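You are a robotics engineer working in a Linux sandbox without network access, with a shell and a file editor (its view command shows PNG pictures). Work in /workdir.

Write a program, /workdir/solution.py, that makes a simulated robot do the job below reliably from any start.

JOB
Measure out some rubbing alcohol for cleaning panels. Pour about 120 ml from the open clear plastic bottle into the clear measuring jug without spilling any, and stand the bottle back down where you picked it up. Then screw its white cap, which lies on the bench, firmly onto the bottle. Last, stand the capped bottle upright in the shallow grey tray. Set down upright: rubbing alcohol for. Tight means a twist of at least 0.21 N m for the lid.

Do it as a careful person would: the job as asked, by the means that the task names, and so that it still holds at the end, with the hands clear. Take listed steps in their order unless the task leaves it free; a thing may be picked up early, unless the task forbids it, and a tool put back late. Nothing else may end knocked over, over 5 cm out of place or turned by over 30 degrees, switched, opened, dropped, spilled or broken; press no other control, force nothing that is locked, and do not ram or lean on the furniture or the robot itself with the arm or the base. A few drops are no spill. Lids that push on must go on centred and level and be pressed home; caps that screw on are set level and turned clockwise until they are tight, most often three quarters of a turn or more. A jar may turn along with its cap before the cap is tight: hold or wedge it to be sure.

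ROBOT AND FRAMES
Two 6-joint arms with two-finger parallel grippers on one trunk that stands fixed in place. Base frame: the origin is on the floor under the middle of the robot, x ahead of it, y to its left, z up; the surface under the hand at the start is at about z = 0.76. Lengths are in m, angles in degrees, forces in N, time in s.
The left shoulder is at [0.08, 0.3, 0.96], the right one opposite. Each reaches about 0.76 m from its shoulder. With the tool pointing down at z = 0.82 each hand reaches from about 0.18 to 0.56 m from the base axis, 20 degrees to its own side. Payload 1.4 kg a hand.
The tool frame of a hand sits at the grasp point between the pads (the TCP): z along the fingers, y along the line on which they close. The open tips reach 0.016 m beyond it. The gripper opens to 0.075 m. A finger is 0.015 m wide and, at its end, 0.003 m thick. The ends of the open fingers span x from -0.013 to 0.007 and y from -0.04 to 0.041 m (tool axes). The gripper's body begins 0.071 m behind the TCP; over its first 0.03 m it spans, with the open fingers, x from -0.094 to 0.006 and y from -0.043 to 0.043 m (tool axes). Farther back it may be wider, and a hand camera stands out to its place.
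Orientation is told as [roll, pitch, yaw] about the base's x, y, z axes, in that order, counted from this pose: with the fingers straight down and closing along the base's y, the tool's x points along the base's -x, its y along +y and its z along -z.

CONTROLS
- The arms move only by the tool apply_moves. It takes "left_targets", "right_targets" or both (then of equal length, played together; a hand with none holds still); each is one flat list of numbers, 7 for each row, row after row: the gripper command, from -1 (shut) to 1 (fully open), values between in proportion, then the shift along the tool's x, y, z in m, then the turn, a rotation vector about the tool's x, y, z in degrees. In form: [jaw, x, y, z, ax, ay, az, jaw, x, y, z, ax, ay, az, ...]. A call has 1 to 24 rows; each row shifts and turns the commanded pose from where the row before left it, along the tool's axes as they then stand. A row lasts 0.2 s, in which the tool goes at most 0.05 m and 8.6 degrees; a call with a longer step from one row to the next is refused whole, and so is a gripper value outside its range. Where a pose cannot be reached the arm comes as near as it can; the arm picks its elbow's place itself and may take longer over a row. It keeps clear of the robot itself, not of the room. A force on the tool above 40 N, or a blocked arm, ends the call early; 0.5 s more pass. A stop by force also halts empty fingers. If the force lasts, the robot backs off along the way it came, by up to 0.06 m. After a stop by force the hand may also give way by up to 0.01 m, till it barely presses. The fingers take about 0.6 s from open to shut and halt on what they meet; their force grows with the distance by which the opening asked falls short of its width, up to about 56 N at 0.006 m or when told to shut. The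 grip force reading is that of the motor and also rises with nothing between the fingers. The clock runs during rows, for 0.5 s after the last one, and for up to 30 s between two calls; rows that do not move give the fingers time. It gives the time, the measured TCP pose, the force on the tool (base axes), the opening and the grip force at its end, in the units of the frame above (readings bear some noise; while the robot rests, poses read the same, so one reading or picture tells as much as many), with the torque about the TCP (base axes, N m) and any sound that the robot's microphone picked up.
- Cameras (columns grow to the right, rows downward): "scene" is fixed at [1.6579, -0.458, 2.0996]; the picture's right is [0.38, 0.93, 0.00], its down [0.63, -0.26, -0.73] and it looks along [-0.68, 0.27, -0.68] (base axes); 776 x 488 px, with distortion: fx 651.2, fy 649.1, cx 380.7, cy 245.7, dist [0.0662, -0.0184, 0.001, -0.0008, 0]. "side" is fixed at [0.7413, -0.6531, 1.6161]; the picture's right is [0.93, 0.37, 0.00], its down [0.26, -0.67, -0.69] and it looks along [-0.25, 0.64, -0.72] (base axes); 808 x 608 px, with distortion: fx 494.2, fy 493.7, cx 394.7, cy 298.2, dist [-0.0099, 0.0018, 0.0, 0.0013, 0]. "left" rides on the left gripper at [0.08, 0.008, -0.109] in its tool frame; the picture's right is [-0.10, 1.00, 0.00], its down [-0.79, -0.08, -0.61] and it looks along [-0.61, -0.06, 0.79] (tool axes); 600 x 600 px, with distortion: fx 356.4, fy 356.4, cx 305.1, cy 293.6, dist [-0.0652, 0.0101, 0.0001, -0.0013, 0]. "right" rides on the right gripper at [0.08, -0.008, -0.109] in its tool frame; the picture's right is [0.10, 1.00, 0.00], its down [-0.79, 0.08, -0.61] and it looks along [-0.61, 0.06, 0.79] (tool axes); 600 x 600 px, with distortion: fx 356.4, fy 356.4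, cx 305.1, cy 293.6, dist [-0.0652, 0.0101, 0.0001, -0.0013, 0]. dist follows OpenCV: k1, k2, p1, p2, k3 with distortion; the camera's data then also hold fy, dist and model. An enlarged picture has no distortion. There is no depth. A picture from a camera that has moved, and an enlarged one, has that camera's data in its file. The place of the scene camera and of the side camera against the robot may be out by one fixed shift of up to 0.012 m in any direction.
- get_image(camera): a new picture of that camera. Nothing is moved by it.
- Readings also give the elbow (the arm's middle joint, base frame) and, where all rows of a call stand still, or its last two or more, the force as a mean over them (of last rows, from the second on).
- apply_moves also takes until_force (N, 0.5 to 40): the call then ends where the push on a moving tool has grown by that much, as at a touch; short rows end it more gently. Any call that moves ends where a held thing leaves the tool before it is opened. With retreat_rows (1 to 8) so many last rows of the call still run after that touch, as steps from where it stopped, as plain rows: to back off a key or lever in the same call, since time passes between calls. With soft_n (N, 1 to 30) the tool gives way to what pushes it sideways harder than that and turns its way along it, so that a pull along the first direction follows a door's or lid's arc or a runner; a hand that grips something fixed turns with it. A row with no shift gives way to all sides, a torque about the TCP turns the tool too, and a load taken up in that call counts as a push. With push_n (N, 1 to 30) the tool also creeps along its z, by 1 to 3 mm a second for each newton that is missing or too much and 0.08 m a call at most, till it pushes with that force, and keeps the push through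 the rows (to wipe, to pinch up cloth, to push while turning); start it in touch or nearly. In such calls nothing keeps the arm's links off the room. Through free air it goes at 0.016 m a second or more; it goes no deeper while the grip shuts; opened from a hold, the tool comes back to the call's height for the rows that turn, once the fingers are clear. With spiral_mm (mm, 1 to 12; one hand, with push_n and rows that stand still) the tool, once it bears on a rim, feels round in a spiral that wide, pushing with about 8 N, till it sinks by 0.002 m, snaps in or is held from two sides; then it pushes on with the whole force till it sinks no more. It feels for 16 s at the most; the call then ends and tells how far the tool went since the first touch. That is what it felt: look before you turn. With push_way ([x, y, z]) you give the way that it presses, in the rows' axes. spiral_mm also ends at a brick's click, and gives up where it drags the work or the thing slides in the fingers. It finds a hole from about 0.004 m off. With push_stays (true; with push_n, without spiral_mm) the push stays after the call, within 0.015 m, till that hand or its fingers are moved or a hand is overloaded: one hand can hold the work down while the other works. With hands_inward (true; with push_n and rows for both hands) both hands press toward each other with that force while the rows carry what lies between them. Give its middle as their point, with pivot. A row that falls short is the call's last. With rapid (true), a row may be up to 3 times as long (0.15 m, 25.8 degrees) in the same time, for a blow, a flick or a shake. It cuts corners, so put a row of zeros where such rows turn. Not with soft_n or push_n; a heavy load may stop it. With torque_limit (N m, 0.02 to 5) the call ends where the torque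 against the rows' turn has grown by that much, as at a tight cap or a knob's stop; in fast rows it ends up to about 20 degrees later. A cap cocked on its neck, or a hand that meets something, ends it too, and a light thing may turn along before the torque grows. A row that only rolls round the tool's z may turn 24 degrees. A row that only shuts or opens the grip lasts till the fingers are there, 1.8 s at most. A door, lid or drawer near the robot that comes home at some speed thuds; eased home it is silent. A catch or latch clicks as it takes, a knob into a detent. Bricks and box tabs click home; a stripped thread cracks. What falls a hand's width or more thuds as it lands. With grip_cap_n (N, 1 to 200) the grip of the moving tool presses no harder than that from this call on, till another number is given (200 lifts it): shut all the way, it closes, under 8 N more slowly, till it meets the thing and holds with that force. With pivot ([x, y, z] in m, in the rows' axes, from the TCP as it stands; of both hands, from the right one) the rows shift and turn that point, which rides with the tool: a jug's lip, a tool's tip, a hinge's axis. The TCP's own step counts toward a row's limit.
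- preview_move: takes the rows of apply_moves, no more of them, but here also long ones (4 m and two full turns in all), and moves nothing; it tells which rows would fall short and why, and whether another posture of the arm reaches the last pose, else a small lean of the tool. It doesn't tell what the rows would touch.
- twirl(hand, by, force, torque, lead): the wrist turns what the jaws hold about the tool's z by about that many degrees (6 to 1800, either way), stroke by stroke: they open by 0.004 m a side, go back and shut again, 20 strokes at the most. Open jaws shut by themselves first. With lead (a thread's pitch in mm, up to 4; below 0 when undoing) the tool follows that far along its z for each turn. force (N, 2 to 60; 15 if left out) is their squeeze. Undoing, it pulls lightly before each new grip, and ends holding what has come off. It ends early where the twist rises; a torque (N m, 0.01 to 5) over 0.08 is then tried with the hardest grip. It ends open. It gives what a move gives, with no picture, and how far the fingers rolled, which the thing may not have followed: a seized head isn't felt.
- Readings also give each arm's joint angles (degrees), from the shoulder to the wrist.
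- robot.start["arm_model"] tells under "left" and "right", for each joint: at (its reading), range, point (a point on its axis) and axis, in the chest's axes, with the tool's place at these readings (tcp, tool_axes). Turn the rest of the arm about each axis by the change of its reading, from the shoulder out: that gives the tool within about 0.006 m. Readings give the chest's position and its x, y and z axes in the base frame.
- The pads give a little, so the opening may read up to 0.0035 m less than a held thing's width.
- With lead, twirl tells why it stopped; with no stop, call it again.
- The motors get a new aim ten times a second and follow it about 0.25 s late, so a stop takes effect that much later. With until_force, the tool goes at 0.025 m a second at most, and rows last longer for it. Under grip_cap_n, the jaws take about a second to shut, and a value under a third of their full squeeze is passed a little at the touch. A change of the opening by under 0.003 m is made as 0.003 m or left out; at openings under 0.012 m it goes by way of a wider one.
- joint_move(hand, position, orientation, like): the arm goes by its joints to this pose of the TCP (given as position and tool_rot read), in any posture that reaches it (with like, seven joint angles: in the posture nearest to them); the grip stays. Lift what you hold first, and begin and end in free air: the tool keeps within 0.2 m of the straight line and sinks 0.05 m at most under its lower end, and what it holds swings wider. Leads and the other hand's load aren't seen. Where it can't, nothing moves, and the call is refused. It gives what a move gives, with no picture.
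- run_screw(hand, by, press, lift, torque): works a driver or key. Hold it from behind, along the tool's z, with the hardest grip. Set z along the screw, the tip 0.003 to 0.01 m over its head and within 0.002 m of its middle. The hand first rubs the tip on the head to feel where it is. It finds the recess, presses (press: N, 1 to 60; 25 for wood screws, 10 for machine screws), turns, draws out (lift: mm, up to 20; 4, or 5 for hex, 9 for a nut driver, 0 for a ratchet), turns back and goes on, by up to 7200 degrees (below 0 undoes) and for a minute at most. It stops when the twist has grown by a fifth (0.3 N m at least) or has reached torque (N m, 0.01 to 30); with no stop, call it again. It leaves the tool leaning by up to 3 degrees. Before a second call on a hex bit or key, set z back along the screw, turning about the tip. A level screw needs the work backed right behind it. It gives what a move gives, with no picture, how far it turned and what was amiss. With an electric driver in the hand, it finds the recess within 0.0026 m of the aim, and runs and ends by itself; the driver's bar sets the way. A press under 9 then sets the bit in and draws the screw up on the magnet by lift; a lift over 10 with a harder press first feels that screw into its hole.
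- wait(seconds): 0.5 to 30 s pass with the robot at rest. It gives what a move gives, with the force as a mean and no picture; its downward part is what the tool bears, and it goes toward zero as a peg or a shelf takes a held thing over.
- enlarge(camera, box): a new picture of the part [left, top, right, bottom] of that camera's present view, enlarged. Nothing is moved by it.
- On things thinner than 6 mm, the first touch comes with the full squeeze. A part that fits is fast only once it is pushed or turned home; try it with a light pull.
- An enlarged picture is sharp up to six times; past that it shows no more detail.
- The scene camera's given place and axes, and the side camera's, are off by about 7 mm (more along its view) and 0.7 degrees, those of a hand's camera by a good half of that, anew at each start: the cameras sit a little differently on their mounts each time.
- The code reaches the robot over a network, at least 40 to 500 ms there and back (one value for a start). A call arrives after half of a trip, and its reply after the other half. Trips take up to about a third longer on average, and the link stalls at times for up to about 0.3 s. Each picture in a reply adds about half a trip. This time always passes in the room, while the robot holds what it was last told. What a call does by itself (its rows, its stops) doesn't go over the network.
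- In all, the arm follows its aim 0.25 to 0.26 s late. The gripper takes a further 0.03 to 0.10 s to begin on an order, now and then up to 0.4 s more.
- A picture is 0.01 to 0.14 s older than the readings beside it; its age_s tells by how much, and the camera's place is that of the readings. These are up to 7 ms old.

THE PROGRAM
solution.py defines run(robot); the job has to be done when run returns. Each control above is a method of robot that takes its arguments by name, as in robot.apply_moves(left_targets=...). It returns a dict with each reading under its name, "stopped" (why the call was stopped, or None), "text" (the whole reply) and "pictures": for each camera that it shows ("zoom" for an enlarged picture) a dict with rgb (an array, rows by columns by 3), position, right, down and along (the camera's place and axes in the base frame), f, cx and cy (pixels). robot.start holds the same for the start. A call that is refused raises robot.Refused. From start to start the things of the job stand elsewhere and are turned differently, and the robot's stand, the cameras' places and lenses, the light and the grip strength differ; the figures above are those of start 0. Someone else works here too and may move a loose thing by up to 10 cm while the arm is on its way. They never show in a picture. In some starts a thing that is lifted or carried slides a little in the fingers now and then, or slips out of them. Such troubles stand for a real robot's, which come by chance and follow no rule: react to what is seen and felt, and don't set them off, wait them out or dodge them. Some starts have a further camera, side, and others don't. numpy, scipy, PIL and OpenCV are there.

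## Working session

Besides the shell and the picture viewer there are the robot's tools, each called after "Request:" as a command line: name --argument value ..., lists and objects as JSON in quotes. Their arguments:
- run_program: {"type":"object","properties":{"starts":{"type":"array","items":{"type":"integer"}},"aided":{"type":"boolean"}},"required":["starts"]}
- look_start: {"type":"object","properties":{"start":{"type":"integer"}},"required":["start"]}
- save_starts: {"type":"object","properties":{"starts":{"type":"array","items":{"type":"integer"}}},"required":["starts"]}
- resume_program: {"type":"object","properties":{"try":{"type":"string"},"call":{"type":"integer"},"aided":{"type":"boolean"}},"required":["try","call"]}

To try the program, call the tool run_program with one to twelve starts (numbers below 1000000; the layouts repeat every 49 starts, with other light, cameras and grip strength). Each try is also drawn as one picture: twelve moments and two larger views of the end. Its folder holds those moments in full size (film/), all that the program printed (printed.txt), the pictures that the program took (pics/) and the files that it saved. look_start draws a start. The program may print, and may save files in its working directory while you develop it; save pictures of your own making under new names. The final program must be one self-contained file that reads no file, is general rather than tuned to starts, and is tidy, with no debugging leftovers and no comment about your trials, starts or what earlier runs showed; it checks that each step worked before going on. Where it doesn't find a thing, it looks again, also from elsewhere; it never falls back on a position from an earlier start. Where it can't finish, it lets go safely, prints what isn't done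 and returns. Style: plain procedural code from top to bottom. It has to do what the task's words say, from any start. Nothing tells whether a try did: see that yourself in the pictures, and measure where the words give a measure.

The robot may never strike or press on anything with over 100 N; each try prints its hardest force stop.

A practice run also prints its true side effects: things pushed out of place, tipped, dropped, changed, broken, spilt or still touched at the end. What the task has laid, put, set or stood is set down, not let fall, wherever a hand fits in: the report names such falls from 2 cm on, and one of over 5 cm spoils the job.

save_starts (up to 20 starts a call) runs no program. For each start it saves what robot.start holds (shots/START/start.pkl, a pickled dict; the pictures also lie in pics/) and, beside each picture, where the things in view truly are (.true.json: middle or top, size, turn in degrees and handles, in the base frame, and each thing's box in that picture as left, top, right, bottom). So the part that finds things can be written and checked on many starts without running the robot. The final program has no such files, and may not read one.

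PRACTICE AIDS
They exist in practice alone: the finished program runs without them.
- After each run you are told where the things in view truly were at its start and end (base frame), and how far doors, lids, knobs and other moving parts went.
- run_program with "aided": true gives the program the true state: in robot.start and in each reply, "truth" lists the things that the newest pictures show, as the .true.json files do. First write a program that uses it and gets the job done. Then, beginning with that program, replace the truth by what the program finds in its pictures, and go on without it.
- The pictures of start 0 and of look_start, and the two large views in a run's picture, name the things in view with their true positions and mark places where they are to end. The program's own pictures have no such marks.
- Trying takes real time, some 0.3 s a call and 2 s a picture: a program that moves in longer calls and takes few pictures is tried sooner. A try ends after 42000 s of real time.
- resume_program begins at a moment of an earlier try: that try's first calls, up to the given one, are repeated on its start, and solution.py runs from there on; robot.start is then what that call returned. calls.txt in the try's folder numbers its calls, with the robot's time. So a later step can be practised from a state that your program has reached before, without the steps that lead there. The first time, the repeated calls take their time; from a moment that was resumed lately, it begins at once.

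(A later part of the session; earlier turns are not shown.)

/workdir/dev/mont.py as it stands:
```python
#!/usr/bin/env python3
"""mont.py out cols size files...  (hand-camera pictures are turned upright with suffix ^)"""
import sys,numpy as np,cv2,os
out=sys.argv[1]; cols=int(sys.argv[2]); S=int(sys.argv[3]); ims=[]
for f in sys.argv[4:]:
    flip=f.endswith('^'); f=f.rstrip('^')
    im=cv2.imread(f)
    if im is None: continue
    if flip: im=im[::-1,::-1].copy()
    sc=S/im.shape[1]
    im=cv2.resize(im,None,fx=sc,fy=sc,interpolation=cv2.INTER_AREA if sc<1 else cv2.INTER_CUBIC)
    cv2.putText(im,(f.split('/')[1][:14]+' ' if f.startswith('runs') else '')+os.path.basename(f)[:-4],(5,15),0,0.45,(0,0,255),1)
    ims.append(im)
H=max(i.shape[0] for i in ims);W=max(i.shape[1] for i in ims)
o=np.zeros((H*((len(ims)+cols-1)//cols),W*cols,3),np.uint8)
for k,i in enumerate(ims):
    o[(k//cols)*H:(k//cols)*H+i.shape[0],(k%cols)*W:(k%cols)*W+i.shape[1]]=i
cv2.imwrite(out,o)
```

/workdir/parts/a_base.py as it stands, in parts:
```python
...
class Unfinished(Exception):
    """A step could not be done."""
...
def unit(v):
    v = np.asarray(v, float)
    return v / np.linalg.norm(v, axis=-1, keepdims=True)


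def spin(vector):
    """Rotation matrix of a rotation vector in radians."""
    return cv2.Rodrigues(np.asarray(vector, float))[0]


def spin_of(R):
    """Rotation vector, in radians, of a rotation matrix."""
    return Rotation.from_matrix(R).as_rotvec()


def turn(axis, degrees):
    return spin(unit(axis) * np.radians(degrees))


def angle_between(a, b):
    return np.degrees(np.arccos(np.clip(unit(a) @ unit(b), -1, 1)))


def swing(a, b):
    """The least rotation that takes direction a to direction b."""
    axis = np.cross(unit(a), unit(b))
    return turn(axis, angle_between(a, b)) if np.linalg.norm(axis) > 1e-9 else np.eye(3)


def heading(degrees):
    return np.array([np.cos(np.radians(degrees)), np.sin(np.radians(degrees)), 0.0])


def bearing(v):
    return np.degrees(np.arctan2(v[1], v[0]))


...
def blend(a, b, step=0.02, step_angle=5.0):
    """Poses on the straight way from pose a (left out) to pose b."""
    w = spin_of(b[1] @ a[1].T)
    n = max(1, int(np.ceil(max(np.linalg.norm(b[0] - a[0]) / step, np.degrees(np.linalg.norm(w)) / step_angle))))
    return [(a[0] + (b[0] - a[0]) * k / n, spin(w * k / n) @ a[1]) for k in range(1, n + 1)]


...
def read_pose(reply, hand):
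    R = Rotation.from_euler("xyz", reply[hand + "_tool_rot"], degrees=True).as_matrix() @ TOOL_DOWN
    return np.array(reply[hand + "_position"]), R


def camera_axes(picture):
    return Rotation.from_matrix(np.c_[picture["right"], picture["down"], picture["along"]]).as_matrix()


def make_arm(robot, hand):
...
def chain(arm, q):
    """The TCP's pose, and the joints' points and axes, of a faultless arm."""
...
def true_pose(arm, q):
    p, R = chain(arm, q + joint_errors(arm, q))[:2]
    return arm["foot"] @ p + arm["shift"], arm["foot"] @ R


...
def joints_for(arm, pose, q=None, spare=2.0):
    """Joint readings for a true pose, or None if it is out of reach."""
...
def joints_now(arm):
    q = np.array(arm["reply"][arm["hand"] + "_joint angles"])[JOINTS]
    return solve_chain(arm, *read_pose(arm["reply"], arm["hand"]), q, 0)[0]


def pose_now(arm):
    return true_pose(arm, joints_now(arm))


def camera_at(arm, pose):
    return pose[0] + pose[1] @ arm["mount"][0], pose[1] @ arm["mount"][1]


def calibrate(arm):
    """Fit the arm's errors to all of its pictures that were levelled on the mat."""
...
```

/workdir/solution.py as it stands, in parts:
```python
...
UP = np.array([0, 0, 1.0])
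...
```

```bash
cd /workdir; cat > parts/b_move.py <<'E'


# ---------------------------------------------------------------- moving

def take_reply(arm, reply):
    for each in (arm, arm["other"]):
        each["reply"] = reply
    return reply


def play(arm, postures, **options):
    """Send the arm through postures, one row each. Returns why it was stopped, or None."""
    p, R = read_pose(arm["reply"], arm["hand"])
    rows = []
    for q in postures:
        p_next, R_next = chain(arm, q)[:2]
        rows.append([arm["jaw"], *(R.T @ (p_next - p)), *np.degrees(spin_of(R.T @ R_next))])
        p, R = p_next, R_next
    return send(arm, rows, **options)


def send(arm, rows, **options):
    for first in range(0, len(rows), 24):
        targets = {arm["hand"] + "_targets": [float(v) for row in rows[first:first + 24] for v in row]}
        stopped = take_reply(arm, arm["robot"].apply_moves(**targets, **options))["stopped"]
        if stopped:
            return stopped
    return None


def postures_along(arm, poses, q, spare=0.5):
    postures = []
    for pose in poses:
        q = joints_for(arm, pose, q, spare)
        if q is None:
            return None
        postures.append(q)
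    return postures


def move(arm, pose, step=0.02, step_angle=5.0, **options):
    """Move the tool on a straight line."""
    postures = postures_along(arm, blend(pose_now(arm), pose, step, step_angle), joints_now(arm))
    if postures is None:
        raise Unfinished(f"the {arm['hand']} hand cannot reach where it has to go")
    return play(arm, postures, **options)


def settle(arm, pose, within=0.0015, tries=3):
    """Take out what the joints' friction and sag have left of the way to a pose."""
    for _ in range(tries):
        p, R = pose_now(arm)
        if np.linalg.norm(p - pose[0]) < within and np.linalg.norm(spin_of(R @ pose[1].T)) < 0.015:
            break
        move(arm, pose)


def joint_line(arm, q_from, q_to, step=0.03, step_angle=7.0):
    """Postures on the straight way in joint space, close enough together to be rows."""
    coarse = [chain(arm, q_from + (q_to - q_from) * k / 6)[:2] for k in range(7)]
    n = 6 * max(max(np.linalg.norm(b[0] - a[0]) / step, np.degrees(np.linalg.norm(spin_of(b[1] @ a[1].T))) / step_angle)
                for a, b in zip(coarse, coarse[1:]))
    n = max(1, int(np.ceil(n)))
    return [q_from + (q_to - q_from) * k / n for k in range(1, n + 1)]


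def set_jaw(arm, opening, **options):
    arm["jaw"] = float(np.clip(2 * opening / JAW - 1, -1, 1))
    send(arm, [[arm["jaw"], 0, 0, 0, 0, 0, 0]] * 4, **options)
    return gap(arm)


def gap(arm):
    return arm["reply"][arm["hand"] + "_finger_gap"]


def wait(arm, seconds):
    take_reply(arm, arm["robot"].wait(seconds=seconds))
E
cat > parts/c_cam.py <<'E'


# ---------------------------------------------------------------- pictures
# A view is a picture with its camera's true place C and axes A (columns: right, down, along).

def rays(view, pixels):
    """Directions, in the camera's axes, of these pixels."""
    K = np.array([[view["f"], 0, view["cx"]], [0, view["fy"], view["cy"]], [0, 0, 1]])
    flat = cv2.undistortPoints(np.asarray(pixels, float).reshape(-1, 1, 2), K, view["dist"]).reshape(-1, 2)
    return np.c_[flat, np.ones(len(flat))]


def project(view, points):
    """Pixels of points; those behind the camera or far outside its field land far off the picture."""
    d = (np.asarray(points) - view["C"]) @ view["A"]
    depth = np.maximum(d[..., 2], 1e-6)
    x, y = d[..., 0] / depth, d[..., 1] / depth
    r2 = x * x + y * y
    k1, k2, p1, p2 = view["dist"][:4]
    scale = 1 + k1 * r2 + k2 * r2 * r2
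    u = view["cx"] + view["f"] * (x * scale + 2 * p1 * x * y + p2 * (r2 + 2 * x * x))
    v = view["cy"] + view["fy"] * (y * scale + 2 * p2 * x * y + p1 * (r2 + 2 * y * y))
    return np.where((r2 < 3)[..., None], np.stack([u, v], -1), -5000.0)


def make_view(picture):
    return {"rgb": np.asarray(picture["rgb"]), "f": picture["f"], "fy": picture.get("fy", picture["f"]),
            "cx": picture["cx"], "cy": picture["cy"], "dist": np.asarray(picture.get("dist", np.zeros(5)), float),
            "C": np.asarray(picture["position"], float), "A": camera_axes(picture)}


def rib_direction(view, shade, usable):
    """The direction in which the mat's ribs seem to run, and the pixels that show ribs."""
    smooth = cv2.GaussianBlur(shade, (0, 0), 0.8)
    gx, gy = cv2.Scharr(smooth, -1, 1, 0) / 32, cv2.Scharr(smooth, -1, 0, 1) / 32
    a, b, c = (cv2.GaussianBlur(t, (0, 0), 3) for t in (gx * gx, gx * gy, gy * gy))
    picked = np.zeros_like(usable)
    picked[4:-4:3, 4:-4:3] = True
    picked &= usable & (np.hypot(a - c, 2 * b) > 0.6 * (a + c + 1e-5))
    if picked.sum() < 600:
        return None, None
    across = 0.5 * np.arctan2(2 * b, a - c)[picked]
    pixels, along = np.argwhere(picked)[:, ::-1], np.c_[-np.sin(across), np.cos(across)]
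    normals = unit(np.cross(rays(view, pixels - along), rays(view, pixels + along)) @ view["A"].T)
    direction = np.array([0.0, 1.0, 0.0])
    for width in (0.2, 0.15, 0.1, 0.07, 0.05, 0.03, 0.03, 0.03):
        weight = np.clip(1 - (normals @ direction / width) ** 2, 0, 1) ** 2
        direction = np.linalg.eigh((normals * weight[:, None]).T @ normals)[1][:, 0]
        direction = direction * np.sign(direction[1])
    agree = np.zeros_like(shade)
    agree[picked] = weight > 0.3
    return direction, usable & (cv2.blur(agree, (15, 15)) > 0.6 / 9)


def level_on_mat(view, doubt):
    """The camera's height and axes as the mat's parallel, evenly spaced ribs give them, or None."""
    grey = view["rgb"].mean(2).astype(np.float32)
    shade = np.log(grey + 10)
    directions = rays(view, np.argwhere(grey >= 0)[:, ::-1]).reshape(*grey.shape, 3)
    usable = (unit(directions) @ view["A"][2] < -0.3) & (cv2.dilate(cv2.blur(grey, (7, 7)), np.ones((7, 7))) < 135)
    direction, ribs = rib_direction(view, shade, usable)
    if direction is None or ribs.sum() < 12000:
        return None
    A = swing(direction, [0, 1, 0]) @ view["A"]
    ripple = np.clip(shade - cv2.GaussianBlur(shade, (0, 0), 8), -0.25, 0.25)[ribs]
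    d = directions[ribs] @ A.T
    profile, bins = np.histogram(np.arctan2(d[:, 0], -d[:, 2]), np.arange(-1.3, 1.3, 0.002), weights=ripple)
    angles, profile = bins[:-1][profile != 0] + 0.001, profile[profile != 0]

    def power(phases, weights):
        wave = np.exp(2j * np.pi / RIB * phases)
        return sum(np.abs(w @ weights) ** 2 for w in (wave, wave * wave, wave * wave * wave))

    heights = view["C"][2] - BENCH + np.arange(-0.003, 0.003, 0.0005 / doubt) * doubt
    tilts = np.radians(np.arange(-doubt, doubt, 0.15))
    powers = np.array([power(heights[:, None] * np.tan(angles + tilt), profile) for tilt in tilts])
    i, j = np.unravel_index(powers.argmax(), powers.shape)
    A = spin([0, -tilts[i], 0]) @ A
    every = max(1, len(ripple) // 25000)
    d, ripple = directions[ribs][::every] @ A.T, ripple[::every]

    def blur(x):
        turned = d @ spin(x[:3] * 0.003).T
        return -power((heights[j] + x[3] * 0.001) * turned[:, 0] / -turned[:, 2], ripple) / len(ripple) / (ripple @ ripple)

    best = minimize(blur, np.zeros(4), method="BFGS", options={"gtol": 1e-4})
    if -best.fun < 0.15:
        return None
    return BENCH + heights[j] + best.x[3] * 0.001, spin(best.x[:3] * 0.003) @ A


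def place_view(arm, view):
    view["C"], view["A"] = camera_at(arm, true_pose(arm, view["q"]))
    if view.get("levelled"):
        view["C"][2], view["A"] = view["levelled"]
    return view


def look(arm, box=None, level=True):
    """A view from the hand's camera, enlarged if a box is given. Whole views also refine the arm's model."""
    robot, hand = arm["robot"], arm["hand"]
    if box is None:
        picture = robot.get_image(camera=hand)["pictures"][hand]
    else:
        picture = robot.enlarge(camera=hand, box=[int(v) for v in box])["pictures"]["zoom"]
    view = make_view(picture)
    R = view["A"] @ arm["mount_read"][1].T
    wait(arm, 0.5) if False else None
    view.update(q=joints_now(arm), hand=hand, gap=gap(arm))
    read_axes = chain(arm, view["q"])[1] @ arm["mount_read"][1]
    crop = read_axes.T @ view["A"]
    place_view(arm, view)
    if box is not None:
        view["A"] = view["A"] @ crop
    elif level:
        view["levelled"] = level_on_mat(view, 10.0 if len(arm["levelled"]) < 3 else 2.0)
        if view["levelled"]:
            arm["levelled"].append((view["q"], *view["levelled"]))
            calibrate(arm)
            place_view(arm, view)
    return view
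E
cat > dev/x_common.py <<'E'


import pickle, time
np.set_printoptions(precision=4,suppress=True,linewidth=200)
def setup(robot):
    L,R=make_arm(robot,'left'),make_arm(robot,'right'); L['other']=R; R['other']=L
    return L,R
def truth(arm,name,reply=None):
    for t in (reply or arm['reply']).get('truth',[]):
        if t['name'].startswith(name) and 'centre' in t: return t
def goq(arm,pose,**kw):
    q=joints_for(arm,pose,joints_now(arm))
    if q is None: q=joints_for(arm,pose)
    assert q is not None,pose
    s=play(arm,joint_line(arm,joints_now(arm),q,**kw))
    if s: print('STOP',s)
VIEWS=[]
def shot(arm,tag,**kw):
    v=look(arm,**kw); v['tag']=tag; v['pose']=pose_now(arm); v['t']=arm['reply']['t']; VIEWS.append(v); return v
def zoom_box(arm,point,radius):
    v=dict(arm['lens']); v['C'],v['A']=camera_at(arm,pose_now(arm))
    u=project(v,point); r=max(50,v['f']*radius/((point-v['C'])@v['A'][:,2]))
    r=min(r,299); u=np.clip(u,r,599-r)
    return [u[0]-r,u[1]-r,u[0]+r,u[1]+r]
def watch_pose(arm,target,az,elev,dist,ahead=14):
    """camera at dist from target, which appears `ahead` degrees from the optical axis toward the free side"""
    R=aim(az,elev+37.7-ahead)
    C=target-dist*(heading(az)*np.cos(np.radians(elev))-UP*np.sin(np.radians(elev)))
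    return C-R@arm['mount'][0],R
def quick_cal(L,R):
    rows=[[1,0,0,-0.04,0,0,0]]*3
    take_reply(L,L['robot'].apply_moves(left_targets=sum(rows,[]),right_targets=sum(rows,[])))
    for arm in (L,R):
        s=arm['side']
        for p,az,pitch,roll in (((.42,.3,1.03),0,70,0),((.44,.12,1.03),-25,70,60),((.5,.1,1.03),-30,55,-60),((.4,.15,1.02),-20,45,0)):
            goq(arm,(np.array(p)*[1,s,1],aim(az*s,pitch,roll*s))); v=shot(arm,'cal'); print(arm['hand'],bool(v['levelled']),arm['offsets'])
        goq(arm,(np.array([.36,.3*s,1.02]),aim(0,65)))
def save_state(L,R,name='state.pkl',**extra):
    pickle.dump(([{k:v for k,v in a.items() if k not in('robot','other')} for a in (L,R)],extra),open(name,'wb'))
def load_state(robot,name):
    (L,R),extra=pickle.load(open(name,'rb'))
    for a in (L,R): a['robot']=robot; a['reply']=robot.start
    L['other']=R;R['other']=L
    return L,R,extra
def status(arm,tag):
    r=arm['reply'];h=arm['hand']; b=truth(arm,'rubb'); c=truth(arm,'lid')
    print(tag,r['t'],h[0],pose_now(arm)[0],'gap',gap(arm),r[h+'_finger_force'],r[h+'_wrist_force'],r[h+'_torque'],r['stopped'],b and (b['centre'],b['tilt'],b['yaw']),c and (c['centre'],c['tilt'],c['yaw']),[ (k,r[k]) for k in r if 'sound' in k or 'hear' in k])
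E
cat > dev/x3.py <<'E'
def run(robot):
  L,R=setup(robot)
  try:
    b=np.array(truth(L,'rubb')['centre']); tj=truth(L,'meas'); j=np.array(tj['centre'])-0.016*heading(tj['yaw']); j[2]=BENCH
    quick_cal(L,R)
    az=bearing(b-[.06,.3,0]); Rg=aim(az,22); g=np.r_[b[:2],BENCH+0.072]+0.006*heading(az)
    goq(L,(g-0.07*heading(az)+0.10*UP,aim(az,35))); shot(L,'pre0')
    move(L,(g-0.07*heading(az),Rg)); settle(L,(g-0.07*heading(az),Rg)); shot(L,'pre',level=False)
    move(L,(g,Rg),0.012); settle(L,(g,Rg)); shot(L,'in',level=False); status(L,'in')
    set_jaw(L,0,grip_cap_n=25); status(L,'shut'); shot(L,'held',level=False)
    p,Rh=pose_now(L); lip=Rh.T@(np.r_[b[:2],BENCH+.158]-p); ax=Rh.T@UP
    move(L,(g+0.10*UP,Rg),0.012); status(L,'lift')
    a2=bearing(j-[.06,.3,0]); d=heading(a2+90)
    def pose(t,h):
        Rt=turn(np.cross(UP,d),t)@turn(UP,a2-az)@Rh
        return j-0.015*d+(0.145+h)*UP-Rt@lip,Rt
    p0=pose(45,0.09); move(L,(p0[0]-0.05*d+0.02*UP,turn(UP,a2-az)@Rh),0.015); move(L,p0,0.015,3); status(L,'over')
    azr=bearing(j-[.40,0.05,0])
    W=watch_pose(R,j+0.02*UP,azr-15,28,0.36); goq(R,(W[0]+0.08*UP,W[1])); move(R,W); wait(R,1)
    shot(R,'watch'); box=zoom_box(R,j+0.025*UP,0.07); shot(R,'jug',box=box)
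    save_state(L,R)
    for t in (54,60,63,66,69,72,75,78,80):
        move(L,pose(t,0.065),0.01,1.5); wait(L,2.5)
        status(L,'tilt %d model %.1f'%(t,angle_between(pose_now(L)[1]@ax,UP)))
        shot(R,'jug',box=box)
        if t in (60,72,80): shot(L,'pour',level=False); shot(R,'watch',level=False)
    robot.get_image(camera='side')
    move(L,p0,0.015,4); move(L,(p0[0]-0.05*d+0.02*UP,turn(UP,a2-az)@Rh),0.015,4); wait(L,1); shot(R,'jug',box=box)
    goq(R,(W[0]+0.08*UP,W[1])); goq(R,(np.array([.36,-.3,1.02]),aim(0,65)))
    move(L,(g+0.10*UP,Rg),0.015); move(L,(g+0.012*UP,Rg),0.015); settle(L,(g+0.012*UP,Rg)); status(L,'above')
    for k in range(5):
        move(L,(pose_now(L)[0]-0.004*UP,pose_now(L)[1]),0.002); status(L,'down')
    set_jaw(L,JAW); status(L,'open'); move(L,(g-0.07*heading(az)+0.01*UP,Rg),0.012); shot(L,'after',level=False); status(L,'back')
    move(L,(g-0.07*heading(az)+0.14*UP,aim(az,55))); shot(L,'b',box=zoom_box(L,b,0.08))
    for el in (50,30,15):
        W=watch_pose(L,j+0.02*UP,a2,el,0.27); goq(L,W); shot(L,'jw'); shot(L,'jz',box=zoom_box(L,j+0.025*UP,0.07))
    save_state(L,R,'state2.pkl')
  finally:
    pickle.dump(VIEWS,open('views.pkl','wb'))
E
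cat > dev/build.sh <<'E'
#!/bin/bash
cd /workdir; cat parts/*.py "$@" > solution.py
E
chmod +x dev/build.sh; dev/build.sh dev/x_common.py dev/x3.py
```

```text
(no output)
```

Request:
run_program --starts '[0]' --aided true

```text
start 0: the program crashed; ended at 61 s after 36 calls; force stops 0; side effects: alcohol bottle tipped; alcohol bottle is still touched; picture: runs/006_start0/film.png
truly, at the start (base frame, m): rubbing alcohol bottle middle [0.474, 0.085, 0.839], turned -140.0 degrees; measuring jug middle [0.569, 0.324, 0.832], turned -126.0 degrees; tray for finished work top [0.5, -0.27, 0.764], turned -90.0 degrees; tray for finished work middle [0.5, -0.27, 0.777], turned -90.0 degrees; lid middle [0.48, -0.03, 0.768], turned -90.0 degrees; press plug middle [0.715, -0.25, 0.814], turned -180.0 degrees
truly, at the end (base frame, m): rubbing alcohol bottle middle [0.591, 0.264, 0.944], turned -114.0 degrees; measuring jug middle [0.569, 0.324, 0.832], turned -126.0 degrees; tray for finished work top [0.5, -0.27, 0.764], turned -90.0 degrees; tray for finished work middle [0.5, -0.27, 0.777], turned -90.0 degrees; press cord middle [0.788, 0.034, 0.855]; dog transfer middle [0.904, 0.348, 0.887], its own corners [[0.789, 0.43, 0.89], [0.876, 0.209, 0.887], [1.019, 0.265, 0.887], [0.933, 0.486, 0.887]], 100% lying open; long non-stick sheet middle [0.92, 0.338, 0.862], its own corners [[0.716, 0.53, 0.764], [0.716, 0.146, 0.764], [1.183, 0.146, 0.886], [1.183, 0.53, 0.884]], 85% lying open; lid middle [0.48, -0.03, 0.768], turned -90.0 degrees; short non-stick sheet middle [0.942, 0.311, 0.874], its own corners [[0.769, 0.503, 0.78], [0.769, 0.119, 0.78], [1.186, 0.119, 0.886], [1.186, 0.503, 0.886]], 86% lying open; torn paper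 scrap middle [0.869, 0.054, 0.76], its own corners [[0.798, 0.078, 0.76], [0.821, 0.014, 0.76], [0.933, 0.044, 0.76], [0.928, 0.082, 0.76]], 100% lying open; tongs arm middle [0.804, 0.568, 0.767], turned to 0.0 degrees (shut -6.0, open 0.0); press plug middle [0.715, -0.25, 0.814], turned -180.0 degrees; bamboo tongs middle [0.81, 0.577, 0.767], turned 147.0 degrees; butcher paper middle [1.01, 0.351, 0.887], its own corners [[0.798, 0.547, 0.888], [0.829, 0.119, 0.889], [1.206, 0.158, 0.887], [1.196, 0.581, 0.873]], 100% lying open; printed metal plaque middle [0.907, 0.006, 0.761], turned -88.0 degrees
truly, parts that move: tongs arm turns from -6 (shut) to 0 (open) degrees: 0 at the start, 0 to 0 on the way, 0 at the end
left True [ 0.1889 -0.0708  0.2806  1.6455  2.0836 -1.6684]
left True [ 0.1619  0.3294  0.2362  1.5281  2.0804 -1.5539]
left True [-0.4501  0.4632  0.2865  1.8039  1.9523 -2.1438]
left True [ 0.2267  1.1527  0.1303  1.1105  2.3573 -1.5232]
right True [-0.1891 -0.4833 -0.7939 -4.9583 -0.5211  1.4749]
right True [-0.0625  0.7896 -1.1264 -6.1008 -0.5721  1.7721]
right True [-0.8157  1.5497 -1.2207 -6.9619 -0.8046  0.9006]
right True [ 0.1     0.7857 -0.9018 -6.496  -0.461   1.79  ]
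in 48.0 l [0.4786 0.0823 0.8298] gap 0.0749 0.1 [-1.1, 1.0, -1.3] [-0.04, -0.03, -0.03] None ([0.474, 0.085, 0.839], 0, -140.0) ([0.48, -0.03, 0.768], 0, -90.0) []
shut 50.9 l [0.4784 0.0816 0.8299] gap 0.0582 21.9 [-1.9, 0.7, -0.2] [-0.07, -0.08, -0.01] None ([0.474, 0.085, 0.839], 0, -140.0) ([0.48, -0.03, 0.768], 0, -90.0) []
lift 53.9 l [0.4715 0.0859 0.9126] gap 0.0582 21.5 [-3.6, 1.2, -3.9] [-0.08, -0.1, 0.0] None ([0.465, 0.09, 0.921], 3, -140.0) ([0.48, -0.03, 0.768], 0, -90.0) []
over 61.0 l [0.5958 0.2599 0.9361] gap 0.0582 21.2 [2.1, -0.2, -0.6] [0.07, 0.06, 0.06] None ([0.591, 0.264, 0.944], 45, -114.0) ([0.48, -0.03, 0.768], 0, -90.0) []
Traceback (most recent call last):
  File "solution.py", line 459, in run
    W=watch_pose(R,j+0.02*UP,azr-15,28,0.36); goq(R,(W[0]+0.08*UP,W[1])); move(R,W); wait(R,1)
                                              ~~~^^^^^^^^^^^^^^^^^^^^^^^
  File "solution.py", line 407, in goq
    assert q is not None,pose
           ^^^^^^^^^^^^^
AssertionError: (array([0.4372, 0.2145, 0.9925]), array([[-0.5727, -0.6836,  0.4523],
       [-0.5365,  0.7298,  0.4237],
       [-0.6198,  0.    , -0.7848]]))
```

```bash
cd /workdir; python3 - <<'E'
s=open('dev/x3.py').read()
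s=s.replace("W=watch_pose(R,j+0.02*UP,azr-15,28,0.36); goq(R,(W[0]+0.08*UP,W[1]))","W=next(W for W in (watch_pose(R,j+0.02*UP,bearing(j-[.2,-.3,0]),22,dd,12) for dd in np.arange(.3,.8,.02)) if joints_for(R,W) is not None and joints_for(R,(W[0]+0.03*UP,W[1])) is not None); print(W); goq(R,(W[0]+0.03*UP,W[1]))")
s=s.replace("goq(R,(W[0]+0.08*UP,W[1])); goq","goq(R,(W[0]+0.03*UP,W[1])); goq")
s=s.replace("move(L,(g+0.10*UP,Rg),0.012); status(L,'lift')","move(L,(g+0.10*UP,Rg),0.012); status(L,'lift'); wait(L,2); status(L,'lift')")
s=s.replace("status(L,'over')","status(L,'over'); settle(L,p0); status(L,'over')")
open('dev/x3.py','w').write(s)
E
dev/build.sh dev/x_common.py dev/x3.py
```

```text
(no output)
```

Request:
run_program --starts '[0]' --aided true

```text
start 0: the program ran to its end; ended at 168 s after 105 calls; force stops 1, the hardest at 40 N; side effects: none; picture: runs/007_start0/film.png
truly, at the start (base frame, m): rubbing alcohol bottle middle [0.474, 0.085, 0.839], turned -140.0 degrees; measuring jug middle [0.569, 0.324, 0.832], turned -126.0 degrees; tray for finished work top [0.5, -0.27, 0.764], turned -90.0 degrees; tray for finished work middle [0.5, -0.27, 0.777], turned -90.0 degrees; lid middle [0.48, -0.03, 0.768], turned -90.0 degrees; press plug middle [0.715, -0.25, 0.814], turned -180.0 degrees
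truly, at the end (base frame, m): rubbing alcohol bottle middle [0.475, 0.084, 0.839], turned -138.0 degrees; measuring jug middle [0.572, 0.324, 0.832], turned -127.0 degrees; tray for finished work top [0.5, -0.27, 0.764], turned -90.0 degrees; tray for finished work middle [0.5, -0.27, 0.777], turned -90.0 degrees; lid middle [0.48, -0.03, 0.768], turned -90.0 degrees; press plug middle [0.715, -0.25, 0.814], turned -180.0 degrees; tongs arm middle [0.804, 0.568, 0.767], turned to 0.0 degrees (shut -6.0, open 0.0); press cord middle [0.788, 0.034, 0.855]; bamboo tongs middle [0.81, 0.577, 0.767], turned 147.0 degrees
truly, parts that move: tongs arm turns from -6 (shut) to 0 (open) degrees: 0 at the start, 0 to 0 on the way, 0 at the end; breaker reset button slides from 0 (shut) to 4 (open) mm: -0 at the start, -0 to -0 on the way, -0 at the end
1.0, 0.4, 4.3] [0.28, 0.32, 0.09] None ([0.589, 0.249, 0.95], 63, -129.0) ([0.48, -0.03, 0.768], 0, -90.0) []
tilt 66 model 66.1 96.7 l [0.5933 0.2423 0.943 ] gap 0.0579 22.1 [-1.0, -0.5, 6.6] [0.33, 0.45, 0.07] None ([0.587, 0.246, 0.95], 66, -132.0) ([0.48, -0.03, 0.768], 0, -90.0) []
tilt 69 model 69.1 101.8 l [0.5918 0.2403 0.9426] gap 0.0579 21.6 [0.1, -1.3, 6.9] [0.31, 0.54, 0.17] None ([0.586, 0.244, 0.95], 69, -134.0) ([0.48, -0.03, 0.768], 0, -90.0) []
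tilt 72 model 72.7 107.0 l [0.5904 0.2367 0.9423] gap 0.0579 21.8 [-1.6, -1.4, 7.0] [0.26, 0.47, 0.15] None ([0.584, 0.24, 0.949], 73, -139.0) ([0.48, -0.03, 0.768], 0, -90.0) []
tilt 75 model 75.0 112.9 l [0.5903 0.2364 0.9424] gap 0.0579 21.7 [-1.6, -0.9, 5.2] [0.19, 0.36, 0.1] None ([0.584, 0.24, 0.949], 75, -141.0) ([0.48, -0.03, 0.768], 0, -90.0) []
tilt 78 model 77.4 118.0 l [0.59   0.2379 0.9432] gap 0.0579 21.4 [-0.8, -1.1, 5.9] [0.2, 0.47, 0.08] None ([0.584, 0.241, 0.949], 77, -144.0) ([0.48, -0.03, 0.768], 0, -90.0) []
tilt 80 model 79.6 123.2 l [0.5904 0.2381 0.9442] gap 0.0579 22.7 [-1.4, -1.6, 4.7] [0.17, 0.29, 0.06] None ([0.585, 0.242, 0.949], 80, -148.0) ([0.48, -0.03, 0.768], 0, -90.0) []
above 145.0 l [0.4789 0.0816 0.8432] gap 0.0582 21.7 [1.6, 0.2, -2.1] [-0.08, -0.04, -0.01] None ([0.473, 0.085, 0.851], 2, -140.0) ([0.48, -0.03, 0.768], 0, -90.0) []
down 146.5 l [0.4788 0.0828 0.8373] gap 0.0582 22.6 [-0.6, 0.7, 0.6] [0.03, 0.06, -0.02] None ([0.472, 0.085, 0.845], 2, -140.0) ([0.48, -0.03, 0.768], 0, -90.0) []
down 147.9 l [0.479  0.0827 0.8337] gap 0.0582 21.7 [-0.5, 0.2, -0.3] [0.07, 0.07, 0.05] None ([0.472, 0.085, 0.841], 2, -140.0) ([0.48, -0.03, 0.768], 0, -90.0) []
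down 149.3 l [0.4799 0.0823 0.8316] gap 0.0582 22.2 [0.0, 0.2, 4.3] [0.08, 0.18, -0.05] None ([0.474, 0.085, 0.839], 1, -139.0) ([0.48, -0.03, 0.768], 0, -90.0) []
down 150.7 l [0.4816 0.0819 0.8313] gap 0.0582 22.4 [-3.4, 0.7, 3.3] [0.07, 0.08, 0.01] None ([0.475, 0.084, 0.839], 0, -139.0) ([0.48, -0.03, 0.768], 0, -90.0) []
down 152.2 l [0.4832 0.0808 0.8318] gap 0.0579 22.5 [-2.6, 1.1, 2.4] [0.08, 0.11, 0.06] None ([0.478, 0.083, 0.84], 2, -138.0) ([0.48, -0.03, 0.768], 0, -90.0) []
open 154.1 l [0.4834 0.0808 0.832 ] gap 0.0749 0.1 [-2.5, 0.6, 2.4] [0.07, 0.08, -0.01] None ([0.475, 0.084, 0.839], 0, -138.0) ([0.48, -0.03, 0.768], 0, -90.0) []
back 156.2 l [0.4215 0.1119 0.8381] gap 0.0749 0.0 [3.3, -1.7, -4.3] [0.03, 0.04, -0.07] None ([0.475, 0.084, 0.839], 0, -138.0) ([0.48, -0.03, 0.768], 0, -90.0) []
```

```bash
cd /workdir; sed -n 9,22p runs/007_start0/printed.txt | cut -c1-200; cat > dev/vw.py <<'E'
#!/usr/bin/env python3
"""vw.py run cols size sel...   sel = tag or index or a:b"""
import sys,pickle,numpy as np,cv2,glob
run=glob.glob('runs/'+sys.argv[1]+'*')[0] if not sys.argv[1].endswith('.pkl') else None
V=pickle.load(open(run+'/views.pkl' if run else sys.argv[1],'rb')); cols=int(sys.argv[2]); S=int(sys.argv[3]); ims=[]
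idx=[]
for s in sys.argv[4:]:
    if s.lstrip('-').isdigit(): idx.append(int(s))
    elif ':' in s: idx+=list(range(len(V)))[slice(*[int(a) if a else None for a in s.split(':')])]
    else: idx+=[i for i,v in enumerate(V) if v.get('tag')==s]
if not idx: print([(i,v.get('tag')) for i,v in enumerate(V)]); sys.exit()
for i in idx:
    v=V[i]; im=v['rgb']
    if isinstance(im,(bytes,)): im=cv2.imdecode(np.frombuffer(im,np.uint8),1)
    im=im[::-1,::-1,::-1].copy(); sc=S/im.shape[1]
    im=cv2.resize(im,None,fx=sc,fy=sc,interpolation=cv2.INTER_AREA if sc<1 else cv2.INTER_CUBIC)
    cv2.putText(im,f"{i} {v.get('tag')}",(5,15),0,0.5,(0,0,255),1); ims.append(im)
H=max(i.shape[0] for i in ims);W=max(i.shape[1] for i in ims)
o=np.zeros((H*((len(ims)+cols-1)//cols),W*cols,3),np.uint8)
for k,i in enumerate(ims): o[(k//cols)*H:(k//cols)*H+i.shape[0],(k%cols)*W:(k%cols)*W+i.shape[1]]=i
cv2.imwrite('v/a.png',o)
E
python3 dev/vw.py 007 4 400; python3 dev/vw.py 007 4 420 jug 12
```

```text
in 46.9 l [0.4798 0.0826 0.831 ] gap 0.0749 0.0 [-1.4, 0.7, 2.6] [-0.01, 0.0, 0.02] None ([0.474, 0.085, 0.839], 0, -140.0) ([0.48, -0.03, 0.768], 0, -90.0) []
shut 49.9 l [0.4794 0.0813 0.8309] gap 0.0582 21.5 [-1.5, 0.8, 1.1] [0.04, -0.06, -0.04] None ([0.474, 0.085, 0.839], 0, -140.0) ([0.48, -0.03, 0.768], 0, -90.0) []
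lift 53.0 l [0.4693 0.088  0.9076] gap 0.0582 20.7 [-0.7, 0.2, -8.3] [-0.07, -0.17, -0.02] None ([0.462, 0.091, 0.915], 3, -139.0) ([0.48, -0.03, 0.768], 0, -90.0) []
lift 55.8 l [0.4697 0.0884 0.9077] gap 0.0582 21.0 [0.0, -0.6, -5.6] [0.01, -0.08, -0.01] None ([0.462, 0.091, 0.915], 3, -139.0) ([0.48, -0.03, 0.768], 0, -90.0) []
over 63.0 l [0.5958 0.2613 0.9342] gap 0.0582 21.4 [-3.6, -1.6, 0.9] [0.1, -0.01, 0.08] None ([0.59, 0.264, 0.942], 45, -114.0) ([0.48, -0.03, 0.768], 0, -90.0) []
over 66.0 l [0.5906 0.2608 0.9323] gap 0.0582 21.7 [5.5, -0.1, -3.0] [0.03, 0.03, 0.04] None ([0.584, 0.263, 0.939], 45, -115.0) ([0.48, -0.03, 0.768], 0, -90.0) []
(array([0.4606, 0.1518, 0.8952]), array([[-0.3778, -0.8597,  0.3437],
       [-0.6359,  0.5108,  0.5786],
       [-0.673 ,  0.    , -0.7396]]))
tilt 54 model 53.8 80.1 l [0.5928 0.2524 0.9381] gap 0.0582 20.9 [-2.1, -0.6, 1.7] [0.14, 0.23, 0.06] None ([0.587, 0.256, 0.945], 54, -121.0) ([0.48, -0.03, 0.768], 0, -90.0) []
tilt 60 model 60.7 85.7 l [0.5954 0.2456 0.9439] gap 0.0582 21.3 [-2.5, -0.4, 4.9] [0.3, 0.45, 0.11] None ([0.589, 0.25, 0.951], 61, -128.0) ([0.48, -0.03, 0.768], 0, -90.0) []
tilt 63 model 63.2 91.6 l [0.5945 0.2446 0.9429] gap 0.0579 21.8 [-1.0, 0.4, 4.3] [0.28, 0.32, 0.09] None ([0.589, 0.249, 0.95], 63, -129.0) ([0.48, -0.03, 0.768], 0, -90.0) []
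tilt 66 model 66.1 96.7 l [0.5933 0.2423 0.943 ] gap 0.0579 22.1 [-1.0, -0.5, 6.6] [0.33, 0.45, 0.07] None ([0.587, 0.246, 0.95], 66, -132.0) ([0.48, -0.03, 0.768], 0, -90.0) []
tilt 69 model 69.1 101.8 l [0.5918 0.2403 0.9426] gap 0.0579 21.6 [0.1, -1.3, 6.9] [0.31, 0.54, 0.17] None ([0.586, 0.244, 0.95], 69, -134.0) ([0.48, -0.03, 0.768], 0, -90.0) []
[(0, 'cal'), (1, 'cal'), (2, 'cal'), (3, 'cal'), (4, 'cal'), (5, 'cal'), (6, 'cal'), (7, 'cal'), (8, 'pre0'), (9, 'pre'), (10, 'in'), (11, 'held'), (12, 'watch'), (13, 'jug'), (14, 'jug'), (15, 'jug'), (16, 'pour'), (17, 'watch'), (18, 'jug'), (19, 'jug'), (20, 'jug'), (21, 'jug'), (22, 'pour'), (23, 'watch'), (24, 'jug'), (25, 'jug'), (26, 'jug'), (27, 'pour'), (28, 'watch'), (29, 'jug'), (30, 'after'), (31, 'b'), (32, 'jw'), (33, 'jz'), (34, 'jw'), (35, 'jz'), (36, 'jw'), (37, 'jz')]
```

View /workdir/v/a.png

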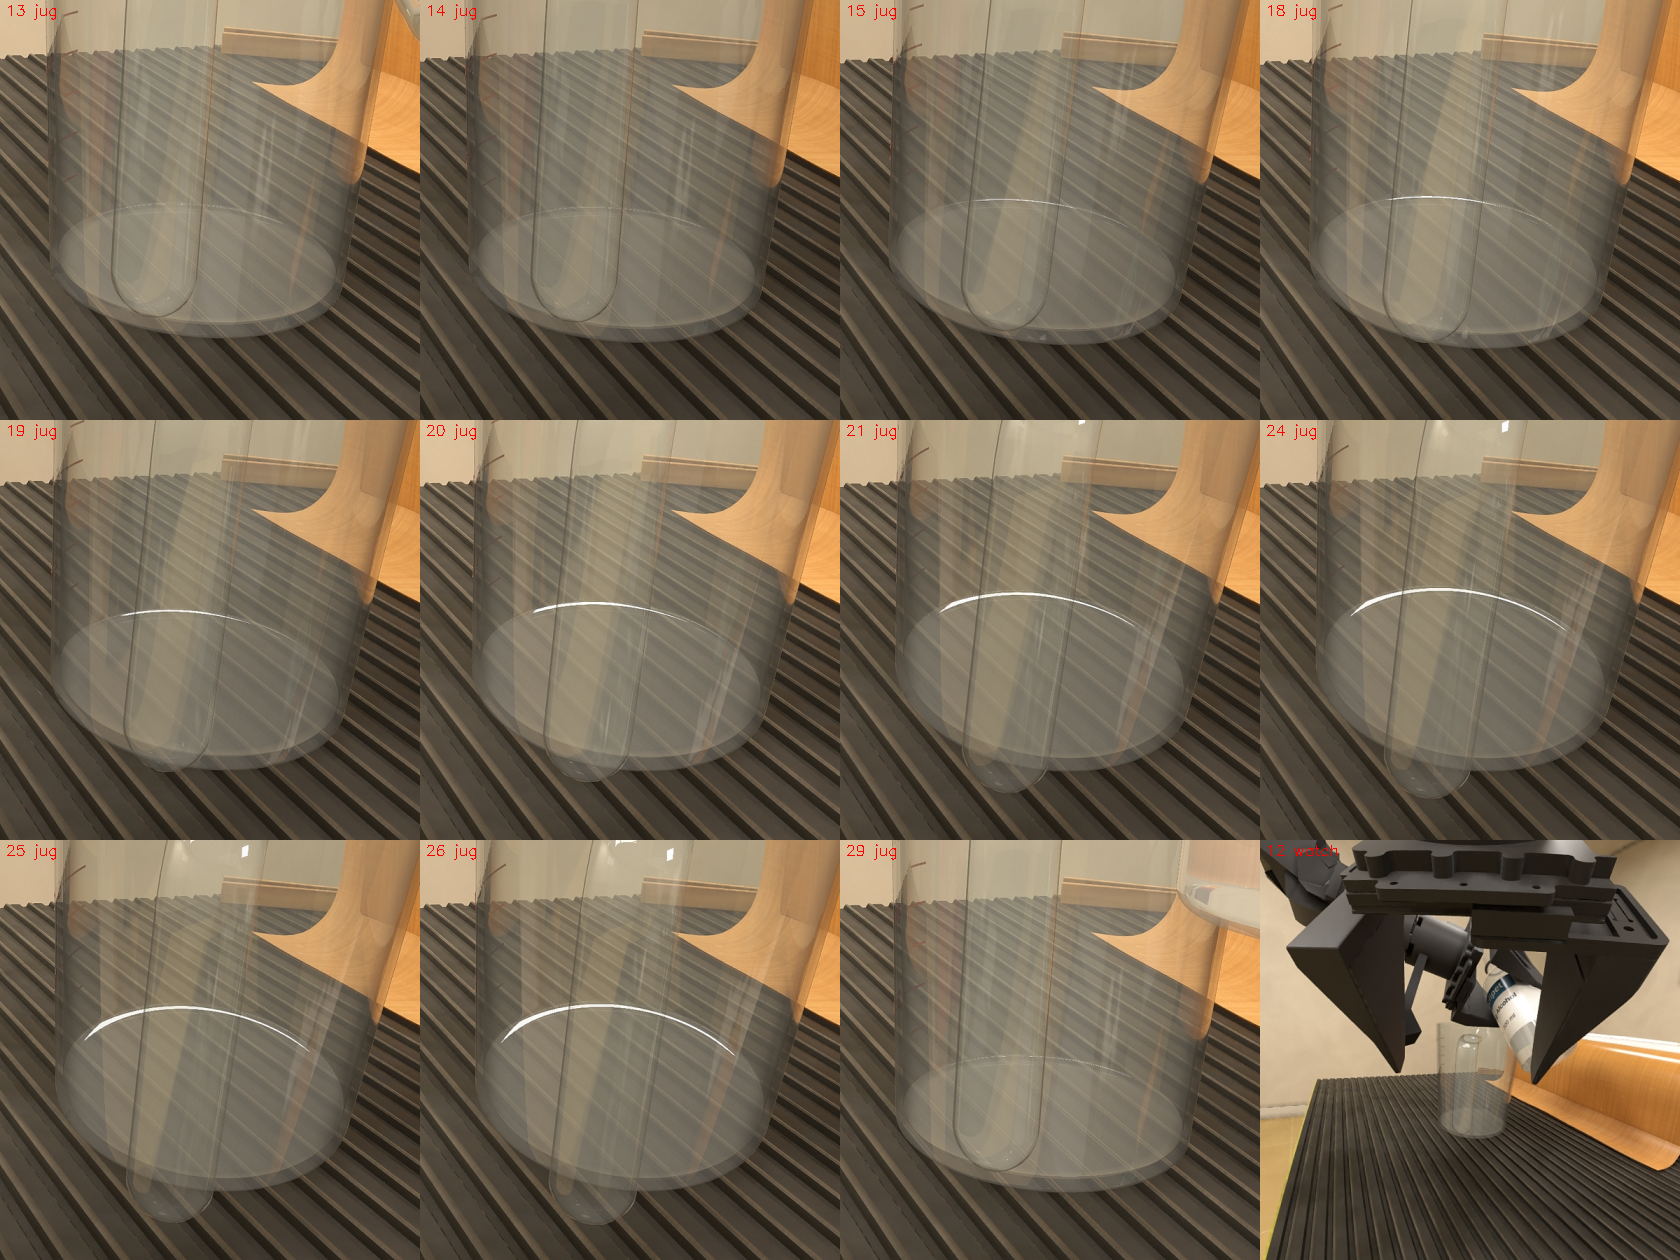

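```bash
cd /workdir; python3 dev/vw.py 007 4 450 10 11 16 22 27 28 31 36; ls runs/007_start0/pics | grep side; grep -n -i stop runs/007_start0/calls.txt runs/007_start0/printed.txt; python3 dev/mont.py v/b.png 2 800 runs/007_start0/pics/0[1-9]*_side.png runs/007_start0/film/07*
```

```text
000_side.json
000_side.png
097_side.json
097_side.png
```

View /workdir/v/a.png

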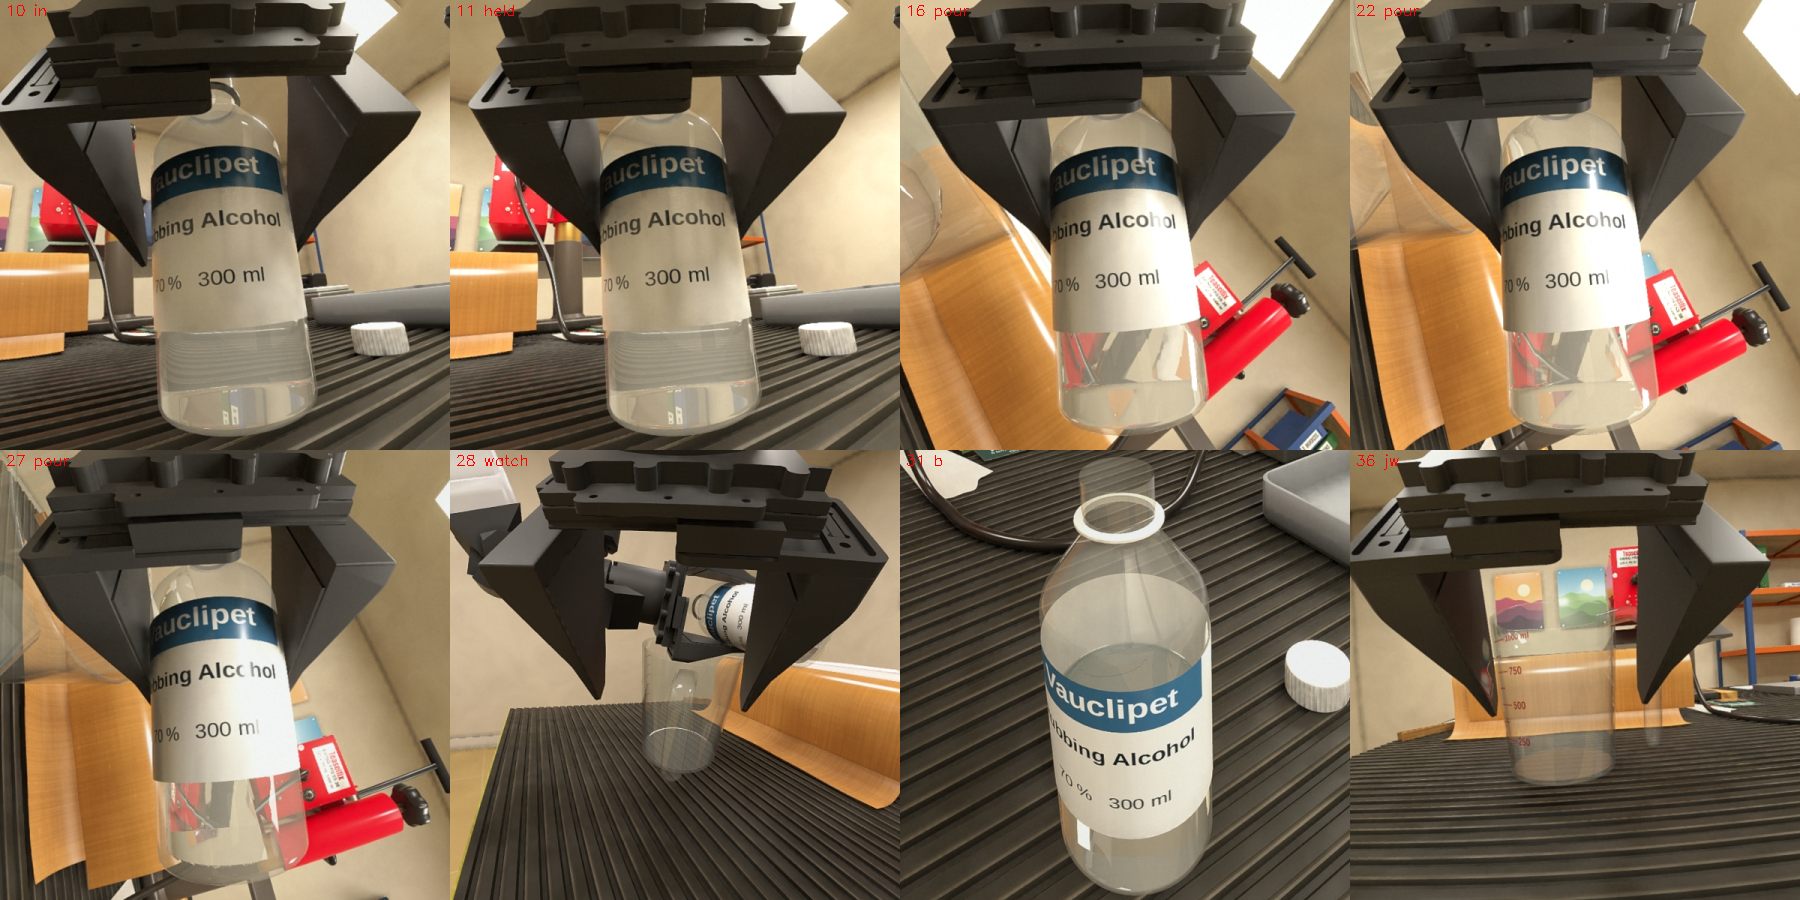

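View /workdir/v/b.png

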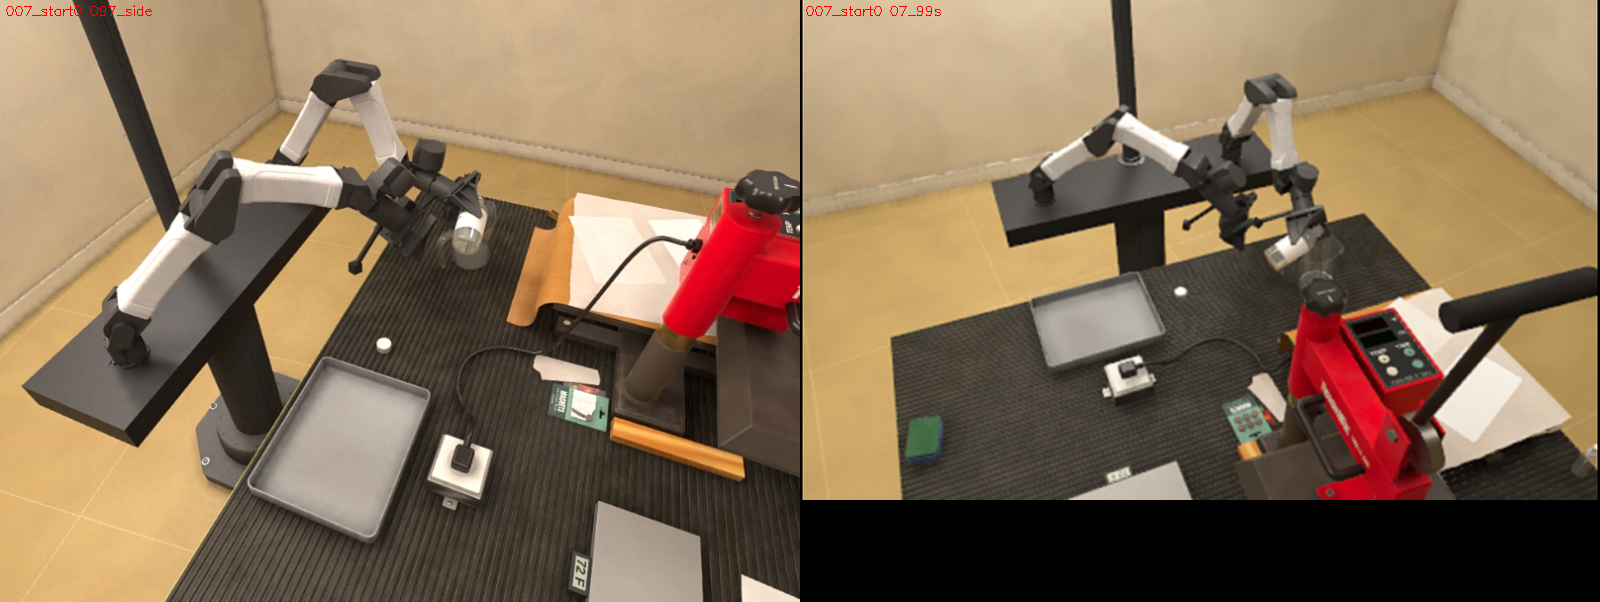

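```bash
cd /workdir; cat >> dev/x_common.py <<'E'
_send=send
def send(arm,rows,**o):
    s=_send(arm,rows,**o)
    if s: print('STOPPED',arm['hand'],arm['reply']['t'],s)
    return s
E
cat > dev/x4.py <<'E'
def run(robot):
  L,R=setup(robot)
  try:
    quick_cal(L,R)
    sv=make_view(robot.start['pictures']['side'])
    P=np.array([.36,-.2,1.02])
    d=unit(P-sv['C']); az=bearing(d); el=np.degrees(np.arcsin(d[2]))
    for roll,jaw in ((0,JAW),(90,JAW),(-90,JAW),(0,0.03)):
        Rt=aim(az+180,90+el,roll)
        goq(R,(P,Rt)); set_jaw(R,jaw)
        u=project(sv,P+[0,0,.12]); r=150
        v=make_view(robot.enlarge(camera='side',box=[int(u[0]-r),int(u[1]-r),int(u[0]+r),int(u[1]+r)])['pictures']['zoom']); v['pose']=pose_now(R); v['tag']='geo'; v['P']=chain(R,joints_now(R)); VIEWS.append(v)
    set_jaw(R,JAW)
  finally:
    pickle.dump(VIEWS,open('views.pkl','wb'))
E
dev/build.sh dev/x_common.py dev/x4.py
```

```text
(no output)
```

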